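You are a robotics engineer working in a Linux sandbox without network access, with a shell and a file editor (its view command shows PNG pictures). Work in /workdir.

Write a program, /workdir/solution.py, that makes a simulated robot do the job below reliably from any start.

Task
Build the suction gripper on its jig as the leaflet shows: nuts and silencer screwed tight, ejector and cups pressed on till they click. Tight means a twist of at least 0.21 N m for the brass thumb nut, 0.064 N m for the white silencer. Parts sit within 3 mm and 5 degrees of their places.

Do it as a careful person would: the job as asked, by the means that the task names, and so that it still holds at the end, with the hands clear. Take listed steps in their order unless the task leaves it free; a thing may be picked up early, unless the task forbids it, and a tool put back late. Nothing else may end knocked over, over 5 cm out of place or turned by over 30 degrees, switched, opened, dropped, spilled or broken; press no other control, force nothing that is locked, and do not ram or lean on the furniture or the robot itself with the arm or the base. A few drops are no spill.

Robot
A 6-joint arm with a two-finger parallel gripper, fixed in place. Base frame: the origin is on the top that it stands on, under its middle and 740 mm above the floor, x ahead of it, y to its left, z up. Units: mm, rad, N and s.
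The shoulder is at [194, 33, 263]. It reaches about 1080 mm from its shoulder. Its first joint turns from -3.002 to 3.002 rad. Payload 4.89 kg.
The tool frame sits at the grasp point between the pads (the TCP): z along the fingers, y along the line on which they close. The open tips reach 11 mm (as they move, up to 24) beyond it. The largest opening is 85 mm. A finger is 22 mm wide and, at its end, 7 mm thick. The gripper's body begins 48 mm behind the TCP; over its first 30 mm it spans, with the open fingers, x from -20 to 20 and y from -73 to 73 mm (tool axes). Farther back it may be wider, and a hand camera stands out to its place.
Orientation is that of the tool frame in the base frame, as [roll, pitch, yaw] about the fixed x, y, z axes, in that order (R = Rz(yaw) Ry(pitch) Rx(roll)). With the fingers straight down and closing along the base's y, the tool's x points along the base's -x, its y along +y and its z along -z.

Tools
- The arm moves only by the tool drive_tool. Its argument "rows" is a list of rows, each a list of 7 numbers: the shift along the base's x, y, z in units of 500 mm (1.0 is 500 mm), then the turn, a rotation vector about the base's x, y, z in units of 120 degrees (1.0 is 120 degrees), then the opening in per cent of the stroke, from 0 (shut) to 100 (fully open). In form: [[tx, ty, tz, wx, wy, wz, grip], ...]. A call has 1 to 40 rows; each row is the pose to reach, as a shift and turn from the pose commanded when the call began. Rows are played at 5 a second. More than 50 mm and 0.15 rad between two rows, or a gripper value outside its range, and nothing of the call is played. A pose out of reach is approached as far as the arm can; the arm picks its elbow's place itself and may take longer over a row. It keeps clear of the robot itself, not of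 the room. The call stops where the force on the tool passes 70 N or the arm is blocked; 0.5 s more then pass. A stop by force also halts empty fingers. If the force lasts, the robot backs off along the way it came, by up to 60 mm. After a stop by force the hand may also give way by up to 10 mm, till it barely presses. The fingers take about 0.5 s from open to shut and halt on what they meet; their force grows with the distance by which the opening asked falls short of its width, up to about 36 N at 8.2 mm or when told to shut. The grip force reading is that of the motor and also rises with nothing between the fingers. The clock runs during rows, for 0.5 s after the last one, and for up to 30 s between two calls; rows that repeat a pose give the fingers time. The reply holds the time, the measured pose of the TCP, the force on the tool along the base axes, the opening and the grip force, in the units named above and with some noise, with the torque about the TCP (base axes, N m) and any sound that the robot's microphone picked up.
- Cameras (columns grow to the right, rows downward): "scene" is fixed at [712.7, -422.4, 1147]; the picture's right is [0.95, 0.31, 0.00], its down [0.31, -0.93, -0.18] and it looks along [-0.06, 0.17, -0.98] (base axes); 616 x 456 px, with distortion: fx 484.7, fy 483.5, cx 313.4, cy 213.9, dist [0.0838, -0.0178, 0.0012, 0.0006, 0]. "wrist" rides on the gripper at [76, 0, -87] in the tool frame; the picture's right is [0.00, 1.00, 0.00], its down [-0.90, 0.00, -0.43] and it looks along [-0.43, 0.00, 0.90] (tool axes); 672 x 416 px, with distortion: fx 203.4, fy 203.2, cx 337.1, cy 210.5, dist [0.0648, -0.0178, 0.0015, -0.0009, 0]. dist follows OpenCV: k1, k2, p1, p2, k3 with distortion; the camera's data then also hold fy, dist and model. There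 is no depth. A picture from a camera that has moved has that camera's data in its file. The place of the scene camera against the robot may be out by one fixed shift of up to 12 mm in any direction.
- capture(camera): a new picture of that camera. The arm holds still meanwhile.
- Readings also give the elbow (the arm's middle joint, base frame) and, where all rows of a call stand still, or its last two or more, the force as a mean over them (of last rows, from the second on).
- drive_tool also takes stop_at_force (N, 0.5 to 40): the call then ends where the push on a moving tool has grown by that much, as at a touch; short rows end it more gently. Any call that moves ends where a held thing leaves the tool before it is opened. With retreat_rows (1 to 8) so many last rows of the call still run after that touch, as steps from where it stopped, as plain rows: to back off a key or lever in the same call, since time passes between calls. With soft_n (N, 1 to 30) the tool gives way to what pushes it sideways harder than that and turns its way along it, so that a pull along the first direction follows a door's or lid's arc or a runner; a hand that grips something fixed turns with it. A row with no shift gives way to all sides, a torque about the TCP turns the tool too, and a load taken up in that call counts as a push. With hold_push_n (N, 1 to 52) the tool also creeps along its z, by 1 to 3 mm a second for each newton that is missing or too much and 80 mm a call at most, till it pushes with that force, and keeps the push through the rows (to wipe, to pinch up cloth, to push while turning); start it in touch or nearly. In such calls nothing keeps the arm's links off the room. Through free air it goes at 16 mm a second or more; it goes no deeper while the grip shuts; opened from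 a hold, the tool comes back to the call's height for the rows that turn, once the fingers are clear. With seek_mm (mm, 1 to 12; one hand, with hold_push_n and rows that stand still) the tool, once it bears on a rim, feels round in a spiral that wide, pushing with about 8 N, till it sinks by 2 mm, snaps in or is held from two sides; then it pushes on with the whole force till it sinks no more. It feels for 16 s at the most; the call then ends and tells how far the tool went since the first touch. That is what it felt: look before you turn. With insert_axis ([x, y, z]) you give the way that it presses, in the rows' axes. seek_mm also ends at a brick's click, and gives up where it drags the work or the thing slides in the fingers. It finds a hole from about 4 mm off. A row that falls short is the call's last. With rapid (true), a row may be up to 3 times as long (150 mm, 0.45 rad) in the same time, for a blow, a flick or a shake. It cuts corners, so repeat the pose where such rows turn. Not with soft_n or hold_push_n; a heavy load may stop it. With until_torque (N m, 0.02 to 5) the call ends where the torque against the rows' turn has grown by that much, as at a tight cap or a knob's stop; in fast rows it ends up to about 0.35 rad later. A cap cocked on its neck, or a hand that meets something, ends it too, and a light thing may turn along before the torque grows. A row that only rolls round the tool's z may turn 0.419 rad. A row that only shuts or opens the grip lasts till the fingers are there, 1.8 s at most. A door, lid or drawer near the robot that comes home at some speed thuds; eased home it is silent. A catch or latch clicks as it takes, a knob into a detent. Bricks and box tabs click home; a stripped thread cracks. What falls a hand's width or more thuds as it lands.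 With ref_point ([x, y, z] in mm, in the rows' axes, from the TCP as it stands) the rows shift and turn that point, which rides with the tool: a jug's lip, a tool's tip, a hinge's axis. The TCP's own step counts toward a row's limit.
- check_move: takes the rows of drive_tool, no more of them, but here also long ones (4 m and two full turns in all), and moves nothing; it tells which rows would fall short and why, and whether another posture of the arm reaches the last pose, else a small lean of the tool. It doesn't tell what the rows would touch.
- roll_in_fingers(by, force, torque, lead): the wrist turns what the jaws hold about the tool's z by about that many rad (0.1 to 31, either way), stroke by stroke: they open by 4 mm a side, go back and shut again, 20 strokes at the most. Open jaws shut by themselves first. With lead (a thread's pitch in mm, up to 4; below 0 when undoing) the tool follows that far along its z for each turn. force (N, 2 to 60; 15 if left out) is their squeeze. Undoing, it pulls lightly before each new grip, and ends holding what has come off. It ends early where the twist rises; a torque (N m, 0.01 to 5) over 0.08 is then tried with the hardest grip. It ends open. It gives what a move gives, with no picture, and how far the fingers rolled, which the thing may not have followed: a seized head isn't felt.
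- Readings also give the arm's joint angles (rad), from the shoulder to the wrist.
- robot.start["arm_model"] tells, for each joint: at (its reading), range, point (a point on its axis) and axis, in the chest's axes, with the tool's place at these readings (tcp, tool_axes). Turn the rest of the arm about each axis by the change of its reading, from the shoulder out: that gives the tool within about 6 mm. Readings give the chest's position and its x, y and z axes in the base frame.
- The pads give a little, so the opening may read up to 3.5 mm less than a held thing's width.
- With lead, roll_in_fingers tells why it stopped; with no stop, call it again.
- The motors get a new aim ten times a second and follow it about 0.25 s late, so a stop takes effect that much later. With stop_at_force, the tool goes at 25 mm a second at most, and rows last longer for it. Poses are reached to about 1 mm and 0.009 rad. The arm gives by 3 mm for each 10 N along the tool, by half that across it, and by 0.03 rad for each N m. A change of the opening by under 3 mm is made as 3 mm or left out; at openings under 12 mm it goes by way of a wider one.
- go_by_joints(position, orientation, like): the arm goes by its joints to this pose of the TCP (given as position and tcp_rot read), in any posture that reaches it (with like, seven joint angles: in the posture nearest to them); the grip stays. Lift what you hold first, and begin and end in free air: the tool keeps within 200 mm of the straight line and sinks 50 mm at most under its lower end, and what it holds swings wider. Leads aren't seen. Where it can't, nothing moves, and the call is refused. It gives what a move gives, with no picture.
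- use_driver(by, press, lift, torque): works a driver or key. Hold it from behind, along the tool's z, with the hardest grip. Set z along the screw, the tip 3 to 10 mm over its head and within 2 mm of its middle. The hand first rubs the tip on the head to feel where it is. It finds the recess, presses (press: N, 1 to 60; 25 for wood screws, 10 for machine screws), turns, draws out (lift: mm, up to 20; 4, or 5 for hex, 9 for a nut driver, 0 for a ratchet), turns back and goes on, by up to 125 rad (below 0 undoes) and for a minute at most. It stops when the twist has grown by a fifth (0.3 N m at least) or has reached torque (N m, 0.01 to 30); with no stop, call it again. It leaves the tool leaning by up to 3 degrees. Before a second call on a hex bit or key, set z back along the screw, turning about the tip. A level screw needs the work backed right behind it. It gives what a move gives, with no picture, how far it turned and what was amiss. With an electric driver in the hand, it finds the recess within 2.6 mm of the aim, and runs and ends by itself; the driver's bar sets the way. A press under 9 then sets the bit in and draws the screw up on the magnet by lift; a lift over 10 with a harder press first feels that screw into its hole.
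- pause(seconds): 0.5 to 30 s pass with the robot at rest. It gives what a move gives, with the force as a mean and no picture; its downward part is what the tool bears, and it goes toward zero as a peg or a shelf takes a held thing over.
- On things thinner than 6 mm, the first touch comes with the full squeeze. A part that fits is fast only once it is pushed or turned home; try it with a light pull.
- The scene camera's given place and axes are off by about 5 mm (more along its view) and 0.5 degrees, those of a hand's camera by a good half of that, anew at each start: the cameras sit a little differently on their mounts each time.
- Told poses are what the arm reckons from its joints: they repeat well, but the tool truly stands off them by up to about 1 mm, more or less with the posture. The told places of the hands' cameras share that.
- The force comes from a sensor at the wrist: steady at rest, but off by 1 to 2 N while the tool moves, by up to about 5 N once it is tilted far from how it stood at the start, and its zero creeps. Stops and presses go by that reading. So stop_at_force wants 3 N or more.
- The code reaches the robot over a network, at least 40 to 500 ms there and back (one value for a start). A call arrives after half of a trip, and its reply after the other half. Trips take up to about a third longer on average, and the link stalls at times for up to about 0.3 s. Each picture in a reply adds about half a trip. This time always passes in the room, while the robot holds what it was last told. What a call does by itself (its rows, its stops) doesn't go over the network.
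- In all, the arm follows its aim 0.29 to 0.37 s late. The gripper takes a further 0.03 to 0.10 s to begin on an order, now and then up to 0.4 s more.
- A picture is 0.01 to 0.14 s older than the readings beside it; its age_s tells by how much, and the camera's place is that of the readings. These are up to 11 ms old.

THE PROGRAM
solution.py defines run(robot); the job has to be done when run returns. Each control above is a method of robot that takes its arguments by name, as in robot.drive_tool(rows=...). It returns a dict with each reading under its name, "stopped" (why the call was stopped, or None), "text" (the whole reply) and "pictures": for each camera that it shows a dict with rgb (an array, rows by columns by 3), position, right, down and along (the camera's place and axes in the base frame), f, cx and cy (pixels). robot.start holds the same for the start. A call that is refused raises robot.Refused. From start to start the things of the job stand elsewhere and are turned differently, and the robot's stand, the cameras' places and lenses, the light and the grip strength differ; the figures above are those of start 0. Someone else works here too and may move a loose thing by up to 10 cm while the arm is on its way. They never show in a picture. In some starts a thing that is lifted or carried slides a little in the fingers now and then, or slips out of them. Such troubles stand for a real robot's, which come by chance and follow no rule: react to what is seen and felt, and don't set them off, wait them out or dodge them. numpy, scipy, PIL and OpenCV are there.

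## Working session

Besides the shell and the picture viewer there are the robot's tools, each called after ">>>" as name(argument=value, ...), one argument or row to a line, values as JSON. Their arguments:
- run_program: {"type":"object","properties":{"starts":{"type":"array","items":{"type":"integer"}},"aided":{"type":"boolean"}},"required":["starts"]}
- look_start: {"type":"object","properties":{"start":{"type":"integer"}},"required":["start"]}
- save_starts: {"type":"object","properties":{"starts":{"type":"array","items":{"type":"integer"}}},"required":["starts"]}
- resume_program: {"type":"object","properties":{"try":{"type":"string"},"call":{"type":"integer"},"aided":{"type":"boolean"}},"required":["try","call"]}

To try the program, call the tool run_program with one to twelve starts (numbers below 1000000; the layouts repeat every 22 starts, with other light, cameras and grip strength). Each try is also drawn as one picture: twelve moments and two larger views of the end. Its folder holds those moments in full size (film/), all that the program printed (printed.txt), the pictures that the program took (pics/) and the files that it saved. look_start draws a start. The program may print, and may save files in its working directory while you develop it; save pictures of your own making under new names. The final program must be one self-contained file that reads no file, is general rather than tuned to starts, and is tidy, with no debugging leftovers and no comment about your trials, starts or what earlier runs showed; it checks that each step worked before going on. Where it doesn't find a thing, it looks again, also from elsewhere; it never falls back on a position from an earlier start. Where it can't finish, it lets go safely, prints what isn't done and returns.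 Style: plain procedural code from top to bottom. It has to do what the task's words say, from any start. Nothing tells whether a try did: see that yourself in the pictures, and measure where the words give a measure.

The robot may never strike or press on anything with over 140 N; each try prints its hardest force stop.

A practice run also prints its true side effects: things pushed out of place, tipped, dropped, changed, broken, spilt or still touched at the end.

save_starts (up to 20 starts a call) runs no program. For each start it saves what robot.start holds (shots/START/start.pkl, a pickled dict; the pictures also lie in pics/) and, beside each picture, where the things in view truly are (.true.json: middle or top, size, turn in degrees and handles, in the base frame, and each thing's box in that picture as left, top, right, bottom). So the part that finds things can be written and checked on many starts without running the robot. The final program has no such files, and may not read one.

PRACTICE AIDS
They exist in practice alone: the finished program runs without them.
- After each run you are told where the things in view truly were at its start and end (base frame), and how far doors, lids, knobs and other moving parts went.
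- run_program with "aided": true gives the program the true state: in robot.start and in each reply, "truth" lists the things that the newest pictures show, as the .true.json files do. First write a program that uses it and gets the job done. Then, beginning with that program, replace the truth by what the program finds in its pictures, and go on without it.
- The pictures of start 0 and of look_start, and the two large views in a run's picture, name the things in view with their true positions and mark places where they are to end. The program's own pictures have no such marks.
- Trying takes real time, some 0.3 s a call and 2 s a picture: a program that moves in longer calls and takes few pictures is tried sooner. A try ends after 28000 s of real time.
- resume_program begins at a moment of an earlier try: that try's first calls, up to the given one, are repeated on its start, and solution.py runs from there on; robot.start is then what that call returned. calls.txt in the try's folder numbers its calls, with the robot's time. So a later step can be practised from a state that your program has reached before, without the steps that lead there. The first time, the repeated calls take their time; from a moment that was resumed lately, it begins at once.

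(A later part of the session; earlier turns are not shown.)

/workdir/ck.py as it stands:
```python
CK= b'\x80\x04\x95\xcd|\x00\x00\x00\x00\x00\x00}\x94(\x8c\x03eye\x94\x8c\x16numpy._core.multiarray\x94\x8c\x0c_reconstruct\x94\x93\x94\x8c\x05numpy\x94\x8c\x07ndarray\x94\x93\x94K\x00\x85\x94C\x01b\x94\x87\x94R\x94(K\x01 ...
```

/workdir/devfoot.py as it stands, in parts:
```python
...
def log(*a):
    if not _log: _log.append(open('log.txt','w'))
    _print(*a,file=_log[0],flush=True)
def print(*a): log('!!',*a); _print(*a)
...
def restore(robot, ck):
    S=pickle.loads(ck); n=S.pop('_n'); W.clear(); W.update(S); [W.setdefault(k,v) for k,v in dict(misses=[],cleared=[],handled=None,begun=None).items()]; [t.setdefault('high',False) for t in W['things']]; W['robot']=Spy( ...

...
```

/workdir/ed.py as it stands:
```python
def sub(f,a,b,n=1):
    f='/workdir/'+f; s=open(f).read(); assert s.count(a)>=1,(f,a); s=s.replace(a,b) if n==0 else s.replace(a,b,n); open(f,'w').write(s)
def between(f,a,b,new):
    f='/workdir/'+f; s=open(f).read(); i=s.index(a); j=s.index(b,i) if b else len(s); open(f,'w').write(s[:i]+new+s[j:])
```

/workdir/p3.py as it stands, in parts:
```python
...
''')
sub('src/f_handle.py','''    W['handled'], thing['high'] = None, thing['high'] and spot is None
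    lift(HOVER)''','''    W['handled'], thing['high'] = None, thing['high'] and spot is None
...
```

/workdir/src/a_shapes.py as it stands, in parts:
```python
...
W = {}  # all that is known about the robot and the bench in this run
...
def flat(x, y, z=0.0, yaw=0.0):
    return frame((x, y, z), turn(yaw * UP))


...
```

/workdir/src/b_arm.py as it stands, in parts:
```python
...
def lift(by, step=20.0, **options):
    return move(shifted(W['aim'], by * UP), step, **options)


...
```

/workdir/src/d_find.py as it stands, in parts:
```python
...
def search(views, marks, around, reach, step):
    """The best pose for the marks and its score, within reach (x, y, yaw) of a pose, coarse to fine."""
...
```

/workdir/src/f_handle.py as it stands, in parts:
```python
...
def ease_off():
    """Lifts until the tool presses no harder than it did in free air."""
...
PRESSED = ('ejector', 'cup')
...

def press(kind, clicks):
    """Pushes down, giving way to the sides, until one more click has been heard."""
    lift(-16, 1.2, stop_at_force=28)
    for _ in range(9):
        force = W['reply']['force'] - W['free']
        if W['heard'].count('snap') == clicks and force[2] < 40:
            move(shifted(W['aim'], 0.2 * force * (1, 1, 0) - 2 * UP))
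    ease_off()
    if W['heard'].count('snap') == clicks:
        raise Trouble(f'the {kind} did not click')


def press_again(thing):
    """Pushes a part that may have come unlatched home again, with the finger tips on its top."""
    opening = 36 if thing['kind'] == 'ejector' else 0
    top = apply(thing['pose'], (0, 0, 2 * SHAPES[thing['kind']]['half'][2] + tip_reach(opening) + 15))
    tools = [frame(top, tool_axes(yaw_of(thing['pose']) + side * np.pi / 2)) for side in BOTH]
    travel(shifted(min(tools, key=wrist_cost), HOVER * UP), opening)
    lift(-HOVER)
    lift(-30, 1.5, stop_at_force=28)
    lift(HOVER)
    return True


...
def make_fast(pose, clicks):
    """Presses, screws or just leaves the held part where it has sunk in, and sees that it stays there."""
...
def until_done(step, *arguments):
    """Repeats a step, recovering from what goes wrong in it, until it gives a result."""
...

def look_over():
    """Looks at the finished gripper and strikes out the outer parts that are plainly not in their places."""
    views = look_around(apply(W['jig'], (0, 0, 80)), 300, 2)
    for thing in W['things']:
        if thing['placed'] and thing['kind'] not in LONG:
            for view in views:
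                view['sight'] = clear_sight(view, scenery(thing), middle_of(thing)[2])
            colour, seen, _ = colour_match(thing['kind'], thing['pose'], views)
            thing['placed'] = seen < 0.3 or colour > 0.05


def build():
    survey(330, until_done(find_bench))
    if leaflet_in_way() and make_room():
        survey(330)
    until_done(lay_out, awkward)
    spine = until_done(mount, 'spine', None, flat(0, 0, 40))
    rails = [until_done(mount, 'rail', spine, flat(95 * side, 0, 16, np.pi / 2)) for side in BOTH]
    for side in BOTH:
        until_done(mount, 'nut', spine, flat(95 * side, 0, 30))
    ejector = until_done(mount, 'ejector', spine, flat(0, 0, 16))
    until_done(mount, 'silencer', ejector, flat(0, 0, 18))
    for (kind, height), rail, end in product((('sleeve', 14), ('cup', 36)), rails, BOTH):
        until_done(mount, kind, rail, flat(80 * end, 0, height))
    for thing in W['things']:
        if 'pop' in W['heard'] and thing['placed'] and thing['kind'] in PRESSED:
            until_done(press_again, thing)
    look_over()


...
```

```bash
cd /workdir && cat > t80.py <<'E'
import re,glob
import numpy as np
for f in sorted(glob.glob('runs/04[1268]*_start*/log.txt')):
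    L=open(f).read().split('\n')
    for i,l in enumerate(L):
        if l.startswith('  feel silencer'):
            j=next(k for k in range(i,len(L)) if L[k].startswith('  in after') or L[k].startswith('!!'))
            pop=any(re.search(r'\bpop\b',x) for x in L[i:j+5]); sn=any('snap' in x for x in L[i:j+6])
            seat=np.array(re.match(r'  feel \w+ \[(.*?)\]',l)[1].split(),float)
            P=lambda x:np.array(re.search(r' p\[(.*?)\]',x)[1].split(','),float)
            rolls=[x for x in L[j:j+8] if 'roll_' in x]
            es=[x for x in L[:i] if 'snap' in x][-1]
            ej=[x for x in L[:i] if x.startswith('  colour ejector')][-1]
            print(f[5:8],f[14:17],'POP' if pop else '   ','sn' if sn else '  ',L[j][2:].replace(' calls at',''),'|',L[i-1][16:40],'|',re.search(r'F\[.*?\] w[\d./]+',L[j-1])[0],'end',(P(rolls[-1])-seat).round(1) if rolls else '',re.findall(r'rolled: ([\d.]+)',' '.join(rolls))[:1])
E
python3 t80.py; grep -n -w snap runs/048_start164/log.txt | tail -1 | cut -c1-200; grep -n '^== ' runs/048_start164/log.txt | tail -6
```

```text
041 132        in after 3 [0.5 0.2 3.1] | [ 0.5 -0.   0. ] [-0.  0 | F[1.0, 0.4, 0.7] w22.1/39.5 end [0.4 1.7 0.2] ['15.708']
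041 133        in after 3 [-0.  -0.1  2.7] | [ 0.1 -0.   0. ] [0. 0.  | F[-0.1, -0.6, 1.1] w22.0/33.7 end [0.1 0.6 1.3] ['17.401']
041 134        in after 3 [0.3 0.2 2.8] | [-0.   0.   0.8] [0. 0.  | F[1.1, 0.8, 1.5] w21.7/39.2 end [0.2 0.8 0. ] ['17.331']
041 135        in after 3 [ 0.2 -0.3  3.4] | [ 0.4 -0.   0. ] [-0.  0 | F[-1.4, 1.2, 1.2] w21.6/30.7 end [ 0.1  0.6 -0.2] ['16.057']
041 136 POP sn in after 3 [-0.5  0.2  2.8] | [-0.1 -0.   0. ] [0. 0.  | F[-0.6, -0.3, -0.3] w21.6/32.6 end [ 0.5  0.6 -0.1] ['16.057']
041 137        in after 3 [ 0.3 -0.4  3.2] | [-0.2 -0.   0. ] [-0.  0 | F[1.2, 0.3, -2.9] w22.0/37.0 end [ 0.4  0.6 -0.3] ['15.708']
041 138        in after 3 [ 0.2 -0.1  2.5] | [-0.4 -0.   0. ] [-0.  0 | F[-0.7, 0.0, 0.3] w22.0/36.0 end [ 0.5 -0.4 -0.3] ['16.057']
041 139        in after 3 [ 0.1 -0.1  2.7] | [-0.1  0.   0. ] [0. 0.  | F[-0.4, -0.8, -0.3] w21.7/38.9 end [-0.1  0.7 -0.8] ['15.708']
041 140        in after 3 [ 0.1 -0.3  1.5] | [ 0.  -0.   1.7] [ 0.  0 | F[-0.4, -1.5, -0.8] w21.6/32.7 end [ 0.3  0.1 -1.3] ['16.581']
041 141 POP sn in after 3 [ 0.4 -0.1  3. ] | [-0.1 -0.   0. ] [-0.  0 | F[-0.9, 0.4, 0.7] w21.5/42.8 end [0.2 0.  0.9] ['16.232']
041 144        in after 3 [0.  0.2 3.1] | [ 0.2 -0.   0. ] [ 0.  0 | F[0.4, 0.0, -0.2] w21.2/29.0 end [0.6 1.  0.5] ['17.575']
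041 146        in after 3 [0.1 0.1 3.3] | [0. 0. 0.] [ 0.  0. -0.] | F[0.0, 0.3, 0.2] w22.0/35.9 end [-0.4  0.6  1.1] ['16.755']
042 142        in after 3 [ 0.4 -0.1  3.4] | [ 0.2 -0.   0. ] [0. 0.  | F[0.5, -0.4, 0.8] w21.6/35.5 end [ 0.1  0.3 -0.6] ['17.453']
042 143        in after 3 [-0.5 -0.1  2.4] | [0.4 0.  0. ] [-0. -0. - | F[-0.4, -1.5, 0.2] w21.6/35.6 end [ 0.2  0.4 -0.9] ['17.663']
042 145        in after 3 [-0.6  0.1  3.4] | [0.2 0.1 0. ] [0. 0. 0.] | F[0.6, -1.3, 0.0] w21.9/27.9 end [-0.5  0.7 -0.5] ['17.575']
042 147 POP    in after 3 [ 0.3 -0.4  4. ] | [-0.5 -0.   0. ] [-0.  0 | F[-0.4, 0.2, 1.5] w22.1/33.8 end [ 1.4 -0.3  2.3] ['15.359']
042 148        in after 5 [0.1 1.  2.5] | [-0.7 -0.1 -0. ] [-0.  0 | F[1.5, 1.9, 0.8] w22.0/40.6 end [ 0.3  1.3 -1. ] ['17.733']
042 149        in after 3 [0.1 0.2 2.9] | [-0.  0.  0.] [ 0.  0. - | F[0.0, -0.7, -2.6] w21.5/40.4 end [ 0.1  1.4 -0.4] ['17.855']
042 150        in after 3 [-0.4  0.4  3.2] | [0.7 0.  0. ] [-0.  0.   | F[1.3, -0.5, 0.5] w21.1/30.2 end [-0.1  1.1 -0.3] ['15.359']
042 151        in after 3 [ 0.3 -0.2  2.4] | [0.  0.  0.9] [ 0.  0. - | F[0.1, -0.4, 2.0] w22.1/38.1 end [ 0.1  0.  -0.6] ['16.057']
042 152        in after 3 [-0.   0.1  3.2] | [-0.4 -0.   0. ] [-0.  0 | F[-0.8, 0.6, -0.1] w21.7/30.2 end [-0.1  0.   0.5] ['16.232']
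042 153 POP sn in after 3 [0.2 0.1 2.8] | [-0.2  0.1  0. ] [ 0.  0 | F[0.2, -0.4, 1.4] w22.0/40.2 end [ 0.  -0.2 -0.7] ['17.471']
042 154        in after 3 [-0.   0.2  3.1] | [0.2 0.  0. ] [0. 0. 0.] | F[0.0, 0.1, 0.8] w22.1/36.9 end [-0.1 -0.1  0.4] ['17.558']
046 156        in after 3 [-0.3  0.7  2.8] | [ 0.2 -0.   0. ] [ 0.  0 | F[0.3, 1.2, 0.2] w21.9/37.8 end [-0.2  0.4 -0.5] ['17.523']
046 157        in after 3 [0.5 0.1 3.4] | [ 0.2 -0.   0. ] [-0.  0 | F[0.4, 0.2, 0.5] w21.6/30.8 end [ 0.3 -0.4  0.8] ['16.057']
046 158        in after 4 [-0.2  0.6  3.3] | [0.2 0.  0. ] [0. 0. 0.] | F[-0.9, -1.6, 0.5] w21.2/31.9 end [-0.7  0.2 -0.2] ['15.533']
046 159        in after 3 [-0.2  0.2  3.2] | [ 0.2 -0.   0. ] [-0.  0 | F[-0.5, -2.6, 0.5] w21.2/43.8 end [-0.2 -0.4 -0.7] ['15.708']
046 160        in after 5 [-0.3  0.9  2.2] | [-0.4 -0.   0. ] [-0.  0 | F[0.3, -0.6, 0.6] w22.0/37.4 end [ 0.2 -0.5 -0.6] ['17.366']
046 161        in after 3 [0.1 0.  3.3] | [ 0.1 -0.   0. ] [-0.  0 | F[1.2, -0.5, -0.1] w22.0/33.7 end [0.  0.3 0.9] ['15.708']
046 162        in after 3 [0.1 0.1 3. ] | [0.1 0.  0. ] [ 0.  0. - | F[0.0, 0.1, 0.8] w22.0/32.7 end [-0.7 -0.2 -0.1] ['16.842']
046 165        in after 3 [0.2 0.1 3. ] | [-0.1 -0.   0. ] [0. 0.  | F[-0.5, 0.2, 0.4] w21.2/37.8 end [-0.5 -0.3 -0.1] ['17.436']
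046 170        in after 3 [-0.2 -0.3  3.1] | [0.1 0.  0. ] [-0.  0.   | F[0.6, -0.7, 0.3] w21.6/41.7 end [-0.4  0.3 -0.5] ['16.755']
046 177 POP sn in after 3 [-0.4 -0.1  2.3] | [0.  0.  1.1] [-0.  0. - | F[0.1, 0.4, 0.7] w21.1/29.8 end [-0.1  1.2  0.2] ['17.645']
048 164 POP    in after 3 [0.2 0.1 4.2] | [0.1 0.  0. ] [0. 0. 0.] | F[0.9, 1.3, 0.2] w22.1/34.8 end [0.5 0.1 1.8] ['17.436']
048 166 POP sn in after 3 [0.2 0.3 3.1] | [ 0.5 -0.   0. ] [0. 0.  | F[-0.5, -0.1, 0.1] w21.9/40.6 end [-0.1  0.1 -0.3] ['16.755']
048 167        in after 3 [ 0.4 -0.2  3.3] | [0.3 0.  0. ] [0. 0. 0.] | F[-1.4, 0.2, 0.3] w21.6/29.8 end [0.4 0.3 0.4] ['15.708']
048 168        in after 3 [-0.1  0.2  3.6] | [ 0.2 -0.   0. ] [-0. -0 | F[-0.8, 0.6, -0.4] w21.6/31.3 end [-0.2  0.6  0.7] ['17.645']
048 169        in after 3 [-0.3 -0.1  2.8] | [-0.1 -0.   0. ] [0. 0.  | F[0.7, 0.3, 0.2] w21.8/38.0 end [-0.1 -0.3  0.1] ['17.157']
048 171 POP sn in after 3 [-0.1 -0.   2.6] | [ 0. -0.  0.] [-0.  0.   | F[0.3, -1.0, 1.2] w22.1/44.9 end [0.4 0.3 0.1] ['15.882']
048 173        in after 3 [-0.3 -0.   3.2] | [ 0.2 -0.   0. ] [-0. -0 | F[0.6, -0.4, -0.4] w21.6/42.0 end [-0.4 -0.5 -0.9] ['16.057']
048 174        in after 3 [0.8 0.5 3.1] | [ 0.1 -0.   0. ] [-0.  0 | F[-0.1, 0.2, -0.5] w21.6/35.7 end [-0.2  0.5  1.6] ['16.232']
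048 175 POP    in after 3 [-0.   0.5  3.4] | [-1.1  0.1 -0. ] [0. 0.  | F[0.5, -1.3, -1.0] w21.1/29.6 end [ 1.1 -0.5  1.3] ['17.698']
048 176        in after 3 [ 0.2 -0.4  3. ] | [0.5 0.1 0. ] [0. 0. 0.] | F[0.5, 0.9, -2.4] w21.3/35.0 end [-0.5 -0.9 -0.3] ['17.802']
048 180 POP sn in after 3 [-0.6 -0.3  3.3] | [0.2 0.  0. ] [-0.  0.   | F[-0.6, -1.6, -0.1] w21.6/35.7 end [ 0.8  0.5 -0.7] ['16.057']
048 194        in after 3 [0.2 0.3 3.2] | [-0.2 -0.   0. ] [0. 0.  | F[0.1, -0.9, 0.5] w22.0/30.2 end [-0.3  0.  -0.3] ['17.575']
875:      #981 drive 20 [28] t1712.0 p[599.9, -61.3, 105.5] F[0.4, 0.7, 2.7] w32.3/0.0 heard: snap stopped in row 19: FORCE
806:== mount cup call 906 t1611.8 real 2318
872:== press_again  call 977 t1702.1 real 2413
877:== press_again  call 982 t1713.3 real 2421
882:== press_again  call 987 t1722.7 real 2429
887:== press_again  call 992 t1731.9 real 2438
892:== press_again  call 997 t1741.5 real 2448
```

```bash
cd /workdir && cp -r src src_old9 && cat > e_tmp.py <<'E'
from ed import *
F='src/f_handle.py'
sub(F,'''def press_again(thing):
''','''def unlatched():
    """Whether one of the parts that have clicked home has been heard to come loose again."""
    return W['heard'].count('snap') - W['heard'].count('pop') < sum(t['placed'] and t['kind'] in PRESSED for t in W['things'])


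def press_again(thing):
''')
sub(F,'''        press(kind, clicks)
    ease_off()
''','''        press(kind, clicks)
    elif kind == 'silencer' and unlatched():  # the thread can jolt the ejector loose as it catches
        lift(-12, 1.2, stop_at_force=28)
    ease_off()
''')
sub(F,'''def look_over():
''','''def latch_all():
    for thing in W['things']:
        if thing['placed'] and thing['kind'] in PRESSED and unlatched():
            until_done(press_again, thing)


def look_over():
''')
sub(F,'''flat(0, 0, 18))
''','''flat(0, 0, 18))
    latch_all()
''')
sub(F,'''    for thing in W['things']:
        if 'pop' in W['heard'] and thing['placed'] and thing['kind'] in PRESSED:
            until_done(press_again, thing)
    look_over()''','''    latch_all()
    look_over()''')
E
python3 e_tmp.py; sed -n 468,486p runs/048_start175/log.txt | cut -c1-170; grep '^== mount sil' runs/048_start175/log.txt
```

```text
      #560 drive 3  t991.4 p[657.0, -110.4, 36.9] F[0.5, -1.0, 0.0] w21.1/29.7
  picked w21.1 in_hand [ 0.5 -0.  37.1] y-91.5 ax[ 0.01  0.   -1.  ]
      #561 drive 3  t992.7 p[656.6, -110.3, 86.7] F[0.3, -0.6, -1.1] w21.1/29.8
      #563 drive 7  t995.1 p[598.1, 42.3, 149.3] F[0.4, -1.4, -0.5] w21.1/29.5
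      #564 drive 1  t996.0 p[598.2, 42.1, 149.2] F[0.2, -1.3, -0.5] w21.1/29.8
      #565 capture
  in_hand moved [-1.1  0.1 -0. ] [0. 0. 0.] 
  feel silencer [598.7  39.9 111.1] y-77.5 ax[ 0.   -0.01 -1.  ]
      #566 drive 1 [6] t998.0 p[592.4, 39.1, 127.1] F[0.7, -1.1, -0.3] w21.1/29.7
      #567 drive 8 [3.5] t1000.2 p[592.5, 39.2, 118.1] F[0.4, -0.9, 0.3] w21.1/30.0 stopped in row 8: FORCE
      #568 drive 10 [3.5] t1003.1 p[598.7, 40.4, 114.5] F[0.5, -1.3, -1.0] w21.1/29.6 heard: pop stopped in row 10: FORCE
  in after 3 calls at [-0.   0.5  3.4]
      #569 drive 9 [4, 0.15] t1005.7 p[599.3, 40.0, 114.2] F[0.2, -1.2, 5.2] w21.1/29.7
      #570 roll_ 0 [25, 0.9, 0.15] t1073.4 p[599.7, 39.7, 112.3] F[0.5, -0.7, -0.8] w32.3/0.1 fingers rolled: 17.698 strokes: 8 stopped: the twist at the wrist rose to th
      #571 roll_ 0 [25, 0.9, 0.15] t1085.1 p[599.8, 39.4, 112.4] F[0.5, -0.9, -0.6] w33.3/0.0 fingers rolled: 0.017 strokes: 2 stopped: the twist at the wrist rose to the
  screwed 2.5
      #572 drive 3  t1086.4 p[600.0, 39.3, 162.9] F[0.3, -0.8, -0.9] w33.3/0.0
      #573 drive 1  t1087.3 p[600.0, 39.3, 162.7] F[0.5, -1.0, -0.7] w33.3/0.0
      #574 capture
== mount silencer call 539 t971.8 real 1584
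```

```bash
cd /workdir; ls; cat mk.sh; diff -r src src_old9; cat x16.py
```

```text
__pycache__
a.txt
bench.py
cal.pkl
cal2.pkl
ck.py
cm.npy
devfoot.py
devlib.py
dv.py
e1.py
e2.py
e3.py
e_tmp.py
ed.py
fuzz.py
fz_a.txt
fz_b.txt
fz_c.txt
geo.py
h4.npy
inhand.pkl
inhand0.pkl
inhand1.pkl
kin.py
m1.py
m2.py
m3.py
m4.py
m5.py
m6.py
m7.py
m_d2.py
m_d3.py
m_d4.py
m_d5.py
m_d6.py
m_d7.py
m_dbg.py
mall.sh
mk.sh
mkck.py
mkck2.py
mock.py
mock0.py
mock_a.txt
mock_b.txt
mont.py
p1.py
p2.py
p3.py
p4.py
pics
runs
sbench.py
shots
sm.sh
solution.py
src
src_old1
src_old2
src_old3
src_old4
src_old5
src_old6
src_old7
src_old8
src_old9
start0
stuck.pkl
t1.py
t10.py
t11.py
t12.py
t13.py
t14.py
t15.py
t16.py
t2.py
t20.py
t21.py
t22.py
t23.py
t24.py
t25.py
t26.py
t27.py
t28.py
t3.py
t30.py
t31.py
t32.py
t33.py
t34.py
t4.py
t40.py
t41.py
t42.py
t43.py
t44.py
t45.py
t46.py
t47.py
t48.py
t5.py
t50.py
t51.py
t52.py
t6.py
t60.py
t61.py
t62.py
t63.py
t64.py
t7.py
t70.py
t71.py
t72.py
t73.py
t74.py
t75.py
t76.py
t77.py
t78.py
t79.py
t8.py
t80.py
t9.py
tab.py
tones.pkl
v
x1.py
x10.py
x11.py
x12.py
x13.py
x14.py
x15.py
x16.py
x2.py
x3.py
x4.py
x5.py
x6.py
x7.py
x8.py
x9.py
xs.py
#!/bin/bash
# dev build: src + dev harness + experiment
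cd /workdir; (for f in src/[a-z]_*.py; do cat $f; echo; echo; done; cat devfoot.py; cat "$@") > solution.py
diff -r src/f_handle.py src_old9/f_handle.py
384,388d383
< def unlatched():
<     """Whether one of the parts that have clicked home has been heard to come loose again."""
<     return W['heard'].count('snap') - W['heard'].count('pop') < sum(t['placed'] and t['kind'] in PRESSED for t in W['things'])
< 
< 
455,456d449
<     elif kind == 'silencer' and unlatched():  # the thread can jolt the ejector loose as it catches
<         lift(-12, 1.2, stop_at_force=28)
573,578d565
< def latch_all():
<     for thing in W['things']:
<         if thing['placed'] and thing['kind'] in PRESSED and unlatched():
<             until_done(press_again, thing)
< 
< 
601d587
<     latch_all()
604c590,592
<     latch_all()
---
>     for thing in W['things']:
>         if 'pop' in W['heard'] and thing['placed'] and thing['kind'] in PRESSED:
>             until_done(press_again, thing)
def run(robot):
    try:
        restore(robot,CK); W['aim']=W['tool']; W['grip']=0; W['width']=40; W['handled']=W['held']
        rails=[t for t in W['things'] if t['placed'] and t['kind']=='rail']
        base,goal=min(((r,r['pose']@flat(80*e,0,36)) for r in rails for e in BOTH),key=lambda g:np.linalg.norm(g[1][:2,3]-W['tool'][:2,3]))
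        make_fast(bring_in(base,goal),W['heard'].count('snap'))
    except BaseException: log(traceback.format_exc())
```

```bash
cd /workdir; sed -n 375,620p src/f_handle.py; cat mkck2.py; sed -n 555,580p runs/048_start175/calls.txt | cut -c1-200
```

```text
    for _ in range(9):
        force = W['reply']['force'] - W['free']
        if W['heard'].count('snap') == clicks and force[2] < 40:
            move(shifted(W['aim'], 0.2 * force * (1, 1, 0) - 2 * UP))
    ease_off()
    if W['heard'].count('snap') == clicks:
        raise Trouble(f'the {kind} did not click')


def unlatched():
    """Whether one of the parts that have clicked home has been heard to come loose again."""
    return W['heard'].count('snap') - W['heard'].count('pop') < sum(t['placed'] and t['kind'] in PRESSED for t in W['things'])


def press_again(thing):
    """Pushes a part that may have come unlatched home again, with the finger tips on its top."""
    opening = 36 if thing['kind'] == 'ejector' else 0
    top = apply(thing['pose'], (0, 0, 2 * SHAPES[thing['kind']]['half'][2] + tip_reach(opening) + 15))
    tools = [frame(top, tool_axes(yaw_of(thing['pose']) + side * np.pi / 2)) for side in BOTH]
    travel(shifted(min(tools, key=wrist_cost), HOVER * UP), opening)
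    lift(-HOVER)
    lift(-30, 1.5, stop_at_force=28)
    lift(HOVER)
    return True


def roll(by, **options):
    reply = note_reply(W['robot'].roll_in_fingers(by=by, **options))
    W['aim'], W['grip'] = W['tool'], W['opening']
    return abs(reply.get('fingers rolled', 0)), 'rose to the torque' in (reply['stopped'] or '')


def screw(thing, pose):
    """Turns the held part in until the twist has twice risen to its torque. One that jams early is taken off again.

    The first turn is made without letting go, so that the thread has caught before the fingers open.
    """
    (pitch, length, torque), stops = THREADS[thing['kind']], 0
    depth = max(0.0, length + pose[2, 3] - (W['tool'] @ W['in_hand'])[2, 3] - 1)
    steps = int(np.clip((JOINT_HIGH[5] - W['reply']['joint angles'][-1]) / 0.14, 1, 9))
    drive([W['aim'] @ flat(0, 0, 0, 0.14 * (k + 1)) for k in range(steps)], hold_push_n=4, until_torque=torque)
    thing['pose'], W['held'] = W['tool'] @ W['in_hand'], None
    for _ in range(7):
        rolled, tight = roll(25, lead=pitch, torque=torque)
        depth, stops = depth + rolled * pitch / (2 * np.pi), stops + tight
        if stops == 2 or depth > length + 6:
            break
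    if stops == 2 and depth > 0.6 * length:
        return depth
    for _ in range(3 * (stops == 2)):
        roll(-20, lead=-pitch, torque=2 * torque)
        if holding():
            W.update(held=thing, grip=0)
            break
    raise Trouble(f"the {thing['kind']} does not screw in")


def bring_in(base, goal):
    """Brings the held part to its goal on the base, or on the jig, and sinks it in. Gives the pose that it is to have."""
    thing, kind = W['held'], W['held']['kind']
    pose = best_seat(kind, goal, thing, W['in_hand'], W['width'])
    travel(shifted(pose @ inverse(W['in_hand']), (FITS[kind][0] + 30) * UP))
    view = look()
    measure_in_hand(view)
    if not well_held(kind, W['width']) or tilt_of(W['tool'] @ W['in_hand']) > 0.3:
        raise Trouble(f'the {kind} has slid in the fingers')
    if base:
        others = scenery(base) + [(SHAPES[kind], W['tool'] @ W['in_hand'])]
        seen, share = fit(SHAPES[base['kind']], base['pose'], [view], (2, 2, 0.02, 0.0005, 0.0005, 0.02), others, (3,) + FINE)
        if share > 0.3:
            pose, base['pose'] = seen @ inverse(base['pose']) @ pose, seen
    feel_in(kind, pose @ inverse(W['in_hand']))
    return pose


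def make_fast(pose, clicks):
    """Presses, screws or just leaves the held part where it has sunk in, and sees that it stays there."""
    thing, kind = W['held'], W['held']['kind']
    if kind in PRESSED:
        press(kind, clicks)
    elif kind == 'silencer' and unlatched():  # the thread can jolt the ejector loose as it catches
        lift(-12, 1.2, stop_at_force=28)
    ease_off()
    if kind in THREADS:
        screw(thing, pose)
    else:
        let_go()
    lift(HOVER)
    view, others = look(), scenery(thing)
    seen, _ = fit(SHAPES[kind], pose, [view], (2, 2, 0.02, 0.0005, 0.0005, 0.02), others, FINE)
    if colour_at(kind, seen, view, others) < 0.08 and colour_at(kind, pose, look_at(pose[:3, 3], 190, [view]), others) < 0.08:
        raise Trouble(f'the {kind} is not in its place')
    W['handled'] = None
    thing.update(pose=seen, placed=True)
    return thing


def left_at(kind, goal):
    """A part that the hand has lost right over its goal, sunk in or still on the rim, or None."""
    form, views = SHAPES[kind], look_around(apply(goal, SHAPES[kind]['middle']), 190, 2)
    others = fixtures() + [(SHAPES[t['kind']], t['pose']) for t in W['things'] if t['placed']]
    for view in views:
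        view['sight'] = clear_sight(view, others, goal[2, 3] + form['half'][2])
    fits = [fit(form, shifted(goal, rise * UP), views, (1, 1, 2, 0.002, 0.002, 0.01), others, FINE) for rise in np.arange(0, FITS[kind][0] + 2, 3)]
    thing = dict(max((rated(kind, *found, views) for found in fits), key=lambda t: t['score']), high=True)
    if thing['score'] < 0.2 or thing['share'] < 0.4:
        scan(views, flat(*goal[:2, 3]), (70, 70), kind)
        return None
    W['things'] = [t for t in W['things'] if t['placed'] or not overlap(t, thing)] + [thing]
    return thing


# ---------------------------------------------------------------- the job

def recover(trouble):
    """Gets the hand free and empty after a step that failed, looks for a part that was lost, and makes room if that was lacking."""
    if not holding():
        W['held'] = None
    if W['held'] is None:
        forget(W['handled'])
        set_grip(max(W['grip'], W['opening'], W['width'] + 6))
    place = W['tool'][:3, 3] * (1, 1, 0)
    if gap(apply(W['tool'], hand_points(W['opening'])), room(), enough=20.0) < 20 or W['tool'][2, 3] < 70 or on_jig(place, 0):
        lift(HOVER, 10)
    if W['held'] is not None:
        set_aside()
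    elif W['handled'] is not None:
        scan(look_around(place, 280, 3), flat(*place[:2]), (220, 220), W['handled']['kind'])
        W['handled'] = None
    if isinstance(trouble, NoRoom) and 'leaflet' in W and 'leaflet_home' not in W and W['spots']:
        make_room()


def until_done(step, *arguments):
    """Repeats a step, recovering from what goes wrong in it, until it gives a result."""
    trouble, failures = None, 0
    for _ in range(60):
        try:
            if trouble is not None:
                recover(trouble)
            trouble = None
            result = step(*arguments)
            if result:
                return result
        except (Trouble, ValueError, W['robot'].Refused) as failure:
            trouble, failures = failure, failures + (7 if isinstance(failure, Missing) else 1)
            print(f'Trying again: {trouble}.')
            if failures > 20:
                break
    raise Trouble(str(trouble or 'a step makes no headway'))


def in_the_way(thing):
    return thing['score'] > 0.25 and on_jig(middle_of(thing), 5)


def awkward(thing):
    """Whether the part lies on the jig, or can be moved now from where the growing gripper might bar the hand or the arm."""
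    return in_the_way(thing) or best_grip(thing, final=thing['kind'] in ROUND, later=True) is None and grip_to_move(thing) is not None


def lay_out(badly_placed):
    """Stands one badly placed part in the open. True once there is none left that is worth another try."""
    for thing in sorted(loose(), key=lambda t: -t['score']):
        if thing['score'] > 0.2 and sum(np.linalg.norm(middle_of(thing) - place) < 20 for place in W['cleared']) < 3 and badly_placed(thing):
            W['cleared'].append(middle_of(thing))
            thing = inspect(thing)
            if thing and badly_placed(thing):
                move_aside(thing)
            return False
    return True


def mount(kind, base, offset):
    """Fits a part of this kind and gives it back. Gives nothing where a part first had to be set elsewhere."""
    goal, (rim, sink) = (base['pose'] if base else W['jig']) @ offset, FITS[kind]
    thing = left_at(kind, goal) if W['begun'] is offset else None
    sunk = thing is not None and thing['pose'][2, 3] < goal[2, 3] + rim - sink + 3
    if sunk and kind not in PRESSED and kind not in THREADS:
        thing.update(pose=shifted(thing['pose'], (goal[2, 3] - thing['pose'][2, 3]) * UP), placed=True)
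        return thing
    if thing is None:
        if not lay_out(in_the_way):
            return None
        width, height, depth = GRIPS[kind]
        best_seat(kind, goal, None, inverse(frame((height + tip_reach(width) - depth) * UP, tool_axes(0))), width)
        thing = locate(kind)
    grip, clicks = best_grip(thing, final=True), W['heard'].count('snap')
    if grip is None:
        return move_aside(thing)
    if sunk:
        grasp(thing, *grip)
        return make_fast(shifted(thing['pose'], (goal[2, 3] - thing['pose'][2, 3]) * UP), clicks)
    pick(thing, *grip)
    W['begun'] = offset
    return make_fast(bring_in(base, goal), clicks)


def latch_all():
    for thing in W['things']:
        if thing['placed'] and thing['kind'] in PRESSED and unlatched():
            until_done(press_again, thing)


def look_over():
    """Looks at the finished gripper and strikes out the outer parts that are plainly not in their places."""
    views = look_around(apply(W['jig'], (0, 0, 80)), 300, 2)
    for thing in W['things']:
        if thing['placed'] and thing['kind'] not in LONG:
            for view in views:
                view['sight'] = clear_sight(view, scenery(thing), middle_of(thing)[2])
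            colour, seen, _ = colour_match(thing['kind'], thing['pose'], views)
            thing['placed'] = seen < 0.3 or colour > 0.05


def build():
    survey(330, until_done(find_bench))
    if leaflet_in_way() and make_room():
        survey(330)
    until_done(lay_out, awkward)
    spine = until_done(mount, 'spine', None, flat(0, 0, 40))
    rails = [until_done(mount, 'rail', spine, flat(95 * side, 0, 16, np.pi / 2)) for side in BOTH]
    for side in BOTH:
        until_done(mount, 'nut', spine, flat(95 * side, 0, 30))
    ejector = until_done(mount, 'ejector', spine, flat(0, 0, 16))
    until_done(mount, 'silencer', ejector, flat(0, 0, 18))
    latch_all()
    for (kind, height), rail, end in product((('sleeve', 14), ('cup', 36)), rails, BOTH):
        until_done(mount, kind, rail, flat(80 * end, 0, height))
    latch_all()
    look_over()


def tidy_up():
    if W['held'] is not None:
        recover(None)
    if 'leaflet_home' in W:
        until_done(carry_leaflet, W['leaflet_home'])
    travel(raised(W['aim'], 330), 85)


def run(robot):
    W.clear()
    W.update(robot=robot, eye=np.eye(4), things=[], spots=[], misses=[], cleared=[], held=None, handled=None, begun=None,
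             grip=85.0, width=0.0, heard='')
    note_reply(robot.start)
import sys,pickle
run,ck,v=sys.argv[1:4]
S=pickle.load(open(f'runs/{run}/ck_{ck}.pkl','rb')); P=pickle.load(open(f'runs/{run}/v{int(v):04d}.pkl','rb'))
S.update(P['state']); S['_n']=int(v); S['misses']=[]
print('CK=',repr(pickle.dumps(S)))
for t in S['things']: print('#',t['kind'],t['pose'][:3,3].round(),round(t['score'],2),t['placed'],file=sys.stderr)
555 986.1 s drive_tool
556 986.2 s capture
557 987.4 s drive_tool
558 988.3 s drive_tool
559 989.8 s drive_tool
560 991.4 s drive_tool
561 992.7 s drive_tool
562 993.0 s check_move
563 995.1 s drive_tool
564 996.0 s drive_tool
565 996.1 s capture
566 998.0 s drive_tool
567 1000.2 s drive_tool
568 1003.1 s drive_tool
569 1005.7 s drive_tool
570 1073.4 s roll_in_fingers
571 1085.1 s roll_in_fingers
572 1086.4 s drive_tool
573 1087.3 s drive_tool
574 1087.4 s capture
575 1088.0 s check_move
576 1088.1 s check_move
577 1088.2 s check_move
578 1090.9 s drive_tool
579 1091.9 s drive_tool
580 1091.9 s capture
```

```bash
cd /workdir; cat devfoot.py | head -120
```

```text
# ================= dev harness
import pickle, time, traceback, os
np.set_printoptions(suppress=True, precision=2, linewidth=200)
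def pp(T): return f"{T[:3,3].round(1)} y{np.degrees(yaw_of(T)):.1f} ax{T[:3,2].round(2)}"
_print=print; _log=[]
def log(*a):
    if not _log: _log.append(open('log.txt','w'))
    _print(*a,file=_log[0],flush=True)
def print(*a): log('!!',*a); _print(*a)
class Spy:
    def __init__(s, robot, n=0): s.r=robot; s.n=n; s.start=robot.start; s.Refused=robot.Refused; s.truth=robot.start.get('truth'); s.clock=0
    def __getattr__(s, name):
        def call(**kw):
            r=getattr(s.r,name)(**kw); s.n+=1; s.clock=r.get('clock',s.clock)
            if name=='capture':
                s.truth=r.get('truth')
                P=dict(r['pictures'][kw['camera']]); P['tcp']=W['tool'][:3,3]; P['R']=W['tool'][:3,:3]; P['w']=W['opening']; P['truth']=s.truth; P['camera']=kw['camera']
                P['rgb']=cv2.imencode('.png',np.asarray(P['rgb'],np.uint8))[1]
                P['state']={k:v for k,v in W.items() if k in('jig','board','leaflet','eye','things','held','in_hand','tone','mount')}
                pickle.dump(P,open(f'v{s.n:04d}.pkl','wb'))
                log(f'      #{s.n} capture')
            elif name=='check_move':
                if 'every row' not in r['text']: log(f"      #{s.n} check {len(kw['rows'])}",r['text'][:150])
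            elif 'position' in r:
                o={k:v for k,v in kw.items() if k!='rows'}
                extra=[l.replace('the force on the tool changed by as much as was asked','FORCE').split('; the commanded pose')[0][:300] for l in r['text'].split('\n') if l.split(':')[0] not in('clock','position','tcp_rot','force','torque','grip_width','finger_force','joint angles','elbow','chest position','chest axes','truth','mean force',"joints allow a turn about the tool's z of")]
                log(f"      #{s.n} {name[:5]} {len(kw.get('rows',[]))} {list(o.values()) or ''} t{r['clock']} p{r['position']} F{r['force']} w{r['grip_width']}/{r['finger_force']}",*extra)
            return r
        return call
def tell(kind,pose):
    m=apply(pose,SHAPES[kind]['middle']); c=[t for t in W['robot'].truth or [] if t['name'].endswith(kind) and np.linalg.norm(t['centre']-m)<40]
    if not c: return ''
    t=min(c,key=lambda t:np.linalg.norm(t['centre']-m)); return f"err{(m-t['centre']).round(1)} T{t['tilt']}"
def desc(t): return f"{t['kind']}{middle_of(t).round().astype(int)} T{np.degrees(tilt_of(t['pose'])):.0f} {t['score']:.2f}={t['colour']:.2f}*{t['share']:.2f} {tell(t['kind'],t['pose'])}"
def wrap(name,before=None,after=None):
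    f=globals()[name]
    def g(*a,**k):
        b=before and before(*a,**k)
        if isinstance(b,str): log(b)
        r=f(*a,**k)
        if after: log(after(r,b,*a,**k))
        return r
    globals()[name]=g
def _ck(step,*a):
    if step.__name__ in('mount','lay_out'):
        S={k:v for k,v in W.items() if k!='robot'}; S['_n']=W['robot'].n; pickle.dump(S,open(f"ck_{W['robot'].n}.pkl",'wb'))
    return f"== {step.__name__} {a[0] if a and isinstance(a[0],str) else ''} call {W['robot'].n} t{W['robot'].clock} real {time.time()-_t0:.0f}"
_t0=time.time()
wrap('until_done',_ck)
wrap('scan',lambda *a:list(W['things']),lambda r,b,*a:'  scan: '+' | '.join(desc(t) for t in W['things'] if not any(t is x for x in b)))
wrap('calibrate',None,lambda r,b,v:f"  calibrate {r} {pp(W['jig'])} eye {W['eye'][:3,3]} {turn_of(W['eye'][:3,:3])*100}")
wrap('fit_leaflet',lambda v:W['leaflet'],lambda r,b,v:f"  leaflet {r} {pp(b)} -> {pp(W['leaflet'])}")
wrap('grasp',lambda t,tool,w,o:f"  pick {desc(t)} tool {pp(tool)} open {o:.0f}",lambda r,b,t,*a:f"  picked w{W['opening']} in_hand {pp(W['in_hand'])}")
wrap('measure_in_hand',lambda v:W['in_hand'],lambda r,b,v:f"  in_hand moved {(W['in_hand'][:3,3]-b[:3,3]).round(1)} {np.degrees(turn_of(W['in_hand'][:3,:3]@b[:3,:3].T)).round(1)} {tell(W['held']['kind'],W['tool']@W['in_hand'])}")
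wrap('feel_in',lambda k,seat:(W['robot'].n,log('  feel',k,pp(seat))),lambda r,b,k,seat:f"  in after {W['robot'].n-b[0]} calls at {(W['tool'][:3,3]-seat[:3,3]).round(1)}")
wrap('screw',None,lambda r,b,*a:f"  screwed {r:.1f}")
wrap('left_at',None,lambda r,b,k,g:f"  left_at {k} {r and desc(r)} {r and (inverse(g)@r['pose'])[:3,3]}")
wrap('colour_at',None,lambda r,b,k,p,*a:f"  colour {k} {r:.2f} {pp(p)} {tell(k,p)}")
wrap('let_go',lambda:f"  let go {W['held']['kind']} {pp(W['tool']@W['in_hand'])} tool ax {W['tool'][:3,2]}")
_run=run
def run(robot):
    try: _run(Spy(robot))
    except BaseException: log(traceback.format_exc()); raise
    log('real',time.time()-_t0)
def restore(robot, ck):
    S=pickle.loads(ck); n=S.pop('_n'); W.clear(); W.update(S); [W.setdefault(k,v) for k,v in dict(misses=[],cleared=[],handled=None,begun=None).items()]; [t.setdefault('high',False) for t in W['things']]; W['robot']=Spy(robot,n); note_reply(robot.start)

_cm=colour_match; _lo=look_over
def look_over():
    def cm(kind,pose,views,*a):
        r=_cm(kind,pose,views,*a); log(f'  over {kind} {r[0]:.2f} seen {r[1]:.2f}'); return r
    globals()['colour_match']=cm
    try: _lo()
    finally: globals()['colour_match']=_cm
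wrap('best_drag',None,lambda r,b,t:f"  drag {desc(t)} "+(f"{pp(r[0])} by {(r[1]-r[0])[:3,3].round()}" if r else 'None'))
```

```bash
cd /workdir; grep -n -E "#(5[5-7][0-9]) |==|screwed|in after" runs/048_start175/log.txt | sed -n '1,80p' | cut -c1-230 | tail -45; sed -n 345,384p src/f_handle.py
```

```text
461:      #554 drive 3  t985.2 p[656.4, -110.3, 87.1] F[0.2, -1.1, 0.2] w33.7/0.0
462:      #555 drive 1  t986.1 p[656.5, -110.4, 87.3] F[-0.2, -1.4, -0.3] w33.7/0.1
463:      #556 capture
465:      #557 drive 1  t987.4 p[656.7, -110.4, 57.2] F[0.5, -0.9, -0.7] w33.7/0.1
466:      #558 drive 1  t988.3 p[656.7, -111.2, 56.8] F[0.4, -0.8, -0.4] w33.7/0.0
467:      #559 drive 4 [6] t989.8 p[657.1, -110.3, 37.0] F[0.3, -0.8, 0.0] w33.7/0.0
468:      #560 drive 3  t991.4 p[657.0, -110.4, 36.9] F[0.5, -1.0, 0.0] w21.1/29.7
470:      #561 drive 3  t992.7 p[656.6, -110.3, 86.7] F[0.3, -0.6, -1.1] w21.1/29.8
471:      #563 drive 7  t995.1 p[598.1, 42.3, 149.3] F[0.4, -1.4, -0.5] w21.1/29.5
472:      #564 drive 1  t996.0 p[598.2, 42.1, 149.2] F[0.2, -1.3, -0.5] w21.1/29.8
473:      #565 capture
476:      #566 drive 1 [6] t998.0 p[592.4, 39.1, 127.1] F[0.7, -1.1, -0.3] w21.1/29.7
477:      #567 drive 8 [3.5] t1000.2 p[592.5, 39.2, 118.1] F[0.4, -0.9, 0.3] w21.1/30.0 stopped in row 8: FORCE
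478:      #568 drive 10 [3.5] t1003.1 p[598.7, 40.4, 114.5] F[0.5, -1.3, -1.0] w21.1/29.6 heard: pop stopped in row 10: FORCE
479:  in after 3 calls at [-0.   0.5  3.4]
480:      #569 drive 9 [4, 0.15] t1005.7 p[599.3, 40.0, 114.2] F[0.2, -1.2, 5.2] w21.1/29.7
481:      #570 roll_ 0 [25, 0.9, 0.15] t1073.4 p[599.7, 39.7, 112.3] F[0.5, -0.7, -0.8] w32.3/0.1 fingers rolled: 17.698 strokes: 8 stopped: the twist at the wrist rose to the torque asked for
482:      #571 roll_ 0 [25, 0.9, 0.15] t1085.1 p[599.8, 39.4, 112.4] F[0.5, -0.9, -0.6] w33.3/0.0 fingers rolled: 0.017 strokes: 2 stopped: the twist at the wrist rose to the torque asked for
483:  screwed 2.5
484:      #572 drive 3  t1086.4 p[600.0, 39.3, 162.9] F[0.3, -0.8, -0.9] w33.3/0.0
485:      #573 drive 1  t1087.3 p[600.0, 39.3, 162.7] F[0.5, -1.0, -0.7] w33.3/0.0
486:      #574 capture
488:== mount sleeve call 574 t1087.3 real 1707
489:      #578 drive 8  t1090.9 p[782.5, -149.6, 94.9] F[0.4, -1.0, -0.3] w85.3/0.1
490:      #579 drive 1  t1091.9 p[782.5, -149.8, 94.5] F[0.6, -0.8, -0.8] w85.3/0.2
515:  in after 3 calls at [ 0.6  0.1 -0.2]
522:== mount sleeve call 607 t1125.2 real 1745
551:  in after 3 calls at [ 0.1  0.  -0.5]
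558:== mount sleeve call 642 t1165.8 real 1788
586:  in after 3 calls at [ 0.4 -0.4 -0.4]
593:== mount sleeve call 676 t1204.5 real 1825
622:  in after 3 calls at [ 0.4 -0.3 -0.6]
629:== mount cup call 711 t1246.2 real 1866
657:  in after 4 calls at [1.4 0.1 0.1]
665:== mount cup call 746 t1289.0 real 1916
693:  in after 4 calls at [ 0.7 -0.1  0.1]
701:== mount cup call 782 t1332.8 real 1971
729:  in after 3 calls at [ 0.8 -0.7  0. ]
737:== mount cup call 817 t1374.6 real 2020
766:  in after 3 calls at [ 0.3  0.2 -0.3]
774:== press_again  call 853 t1417.4 real 2070
779:== press_again  call 858 t1427.2 real 2078
784:== press_again  call 863 t1436.4 real 2088
789:== press_again  call 868 t1448.4 real 2101
794:== press_again  call 873 t1458.9 real 2110
    The first tap is made beside the place, to feel how high the rim is.
    """
    rim, sink = FITS[kind]
    span = np.arange(-4.5, 4.6, 0.25)
    spots = np.stack(np.meshgrid(span, span), -1)
    odds = (1 + (spots ** 2).sum(-1) / 1.8) ** -2
    move(shifted(seat, 6 * seat[:3, 1] + (rim + 8) * UP), stop_at_force=6) or lift(-12, 1.5, stop_at_force=3.5)
    if W['tool'][2, 3] - seat[2, 3] > rim + 6:
        raise Trouble(f'the {kind} meets something above its place')
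    level = W['tool'][2, 3] if W['tool'][2, 3] - seat[2, 3] > rim - 3 else seat[2, 3] + rim
    for tap in range(26):
        spot = spots.reshape(-1, 2)[np.argmax(cv2.GaussianBlur(odds, (0, 0), 1.9))]
        out, above = shifted(W['aim'], (level + 2.5 - W['aim'][2, 3]) * UP), shifted(seat, np.r_[spot, level + 2.5 - seat[2, 3]])
        down = straight(above, shifted(above, -(sink + 5) * UP), 1.5)
        drive(straight(W['aim'], out, 4.0) + [out, above, above] + down, stop_at_force=3.5)
        if 1.5 < level - W['tool'][2, 3] < sink - 1:
            lift(down[-1][2, 3] - W['aim'][2, 3], 2.0, stop_at_force=10)
        elif kind == 'cup' and level - W['tool'][2, 3] < 1.5 and tap % 8 == 0:
            drive([W['aim']] * 3, hold_push_n=10, seek_mm=3.5)
            W['aim'] = W['tool']
        sunk, off = level - W['tool'][2, 3], np.linalg.norm(spots - W['tool'][:2, 3] + seat[:2, 3], axis=-1)
        if sunk > max(0.6 * sink, sink - 2.2):
            return
        odds *= (1 - 0.85 * np.exp(-(off / 0.6) ** 4)) * np.where((sunk > 3) & (off > 2.2), 0.1, 1)
    raise Trouble(f'the {kind} does not go in')


def press(kind, clicks):
    """Pushes down, giving way to the sides, until one more click has been heard."""
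    lift(-16, 1.2, stop_at_force=28)
    for _ in range(9):
        force = W['reply']['force'] - W['free']
        if W['heard'].count('snap') == clicks and force[2] < 40:
            move(shifted(W['aim'], 0.2 * force * (1, 1, 0) - 2 * UP))
    ease_off()
    if W['heard'].count('snap') == clicks:
        raise Trouble(f'the {kind} did not click')


def unlatched():
```

```bash
cd /workdir; python3 mkck2.py 048_start175 539 565 > ck.py; cat > x17.py <<'E'
def run(robot):
    try:
        restore(robot,CK); W['aim']=W['tool']; W['grip']=0; W['width']=22; W['handled']=W['held']
        if 'pop' not in W['heard']: W['heard']+=' pop'
        log('heard',W['heard'], unlatched())
        ejector=[t for t in W['things'] if t['placed'] and t['kind']=='ejector'][0]
        make_fast(ejector['pose']@flat(0,0,18),1); log('heard',W['heard'], unlatched()); latch_all(); log('heard',W['heard'], unlatched())
    except BaseException: log(traceback.format_exc())
E
./mk.sh ck.py x17.py; python3 -c "import solution"; grep -n "heard" src/*.py | cut -c1-200
```

```text
src/b_arm.py:129:    W['heard'] += str(reply.get('heard', ''))
src/f_handle.py:373:    """Pushes down, giving way to the sides, until one more click has been heard."""
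src/f_handle.py:377:        if W['heard'].count('snap') == clicks and force[2] < 40:
src/f_handle.py:380:    if W['heard'].count('snap') == clicks:
src/f_handle.py:385:    """Whether one of the parts that have clicked home has been heard to come loose again."""
src/f_handle.py:386:    return W['heard'].count('snap') - W['heard'].count('pop') < sum(t['placed'] and t['kind'] in PRESSED for t in W['things'])
src/f_handle.py:562:    grip, clicks = best_grip(thing, final=True), W['heard'].count('snap')
src/f_handle.py:619:             grip=85.0, width=0.0, heard='')# cup [950.  18.   8.] 0.59 False
# sleeve [836. -15.   8.] 0.53 False
# silencer [1242.  376.   -0.] 0.18 False
# cup [240. 313.   1.] 0.73 False
# cup [ 267. -198.   -0.] 0.69 False
# sleeve [960. 187.   0.] 0.77 False
# cup [ 838. -141.   -0.] 0.76 False
# spine [598.  41.  40.] 0.64 True
# rail [693.  41.  56.] 0.8 True
# rail [503.  40.  56.] 0.76 True
# nut [694.  40.  70.] 0.81 True
# sleeve [ 786. -154.   -0.] 0.82 False
# nut [504.  41.  70.] 0.74 True
# ejector [598.  41.  56.] 0.86 True
# sleeve [ 613. -133.   -0.] 0.75 False
# silencer [ 657. -111.   -0.] 0.51 False
```

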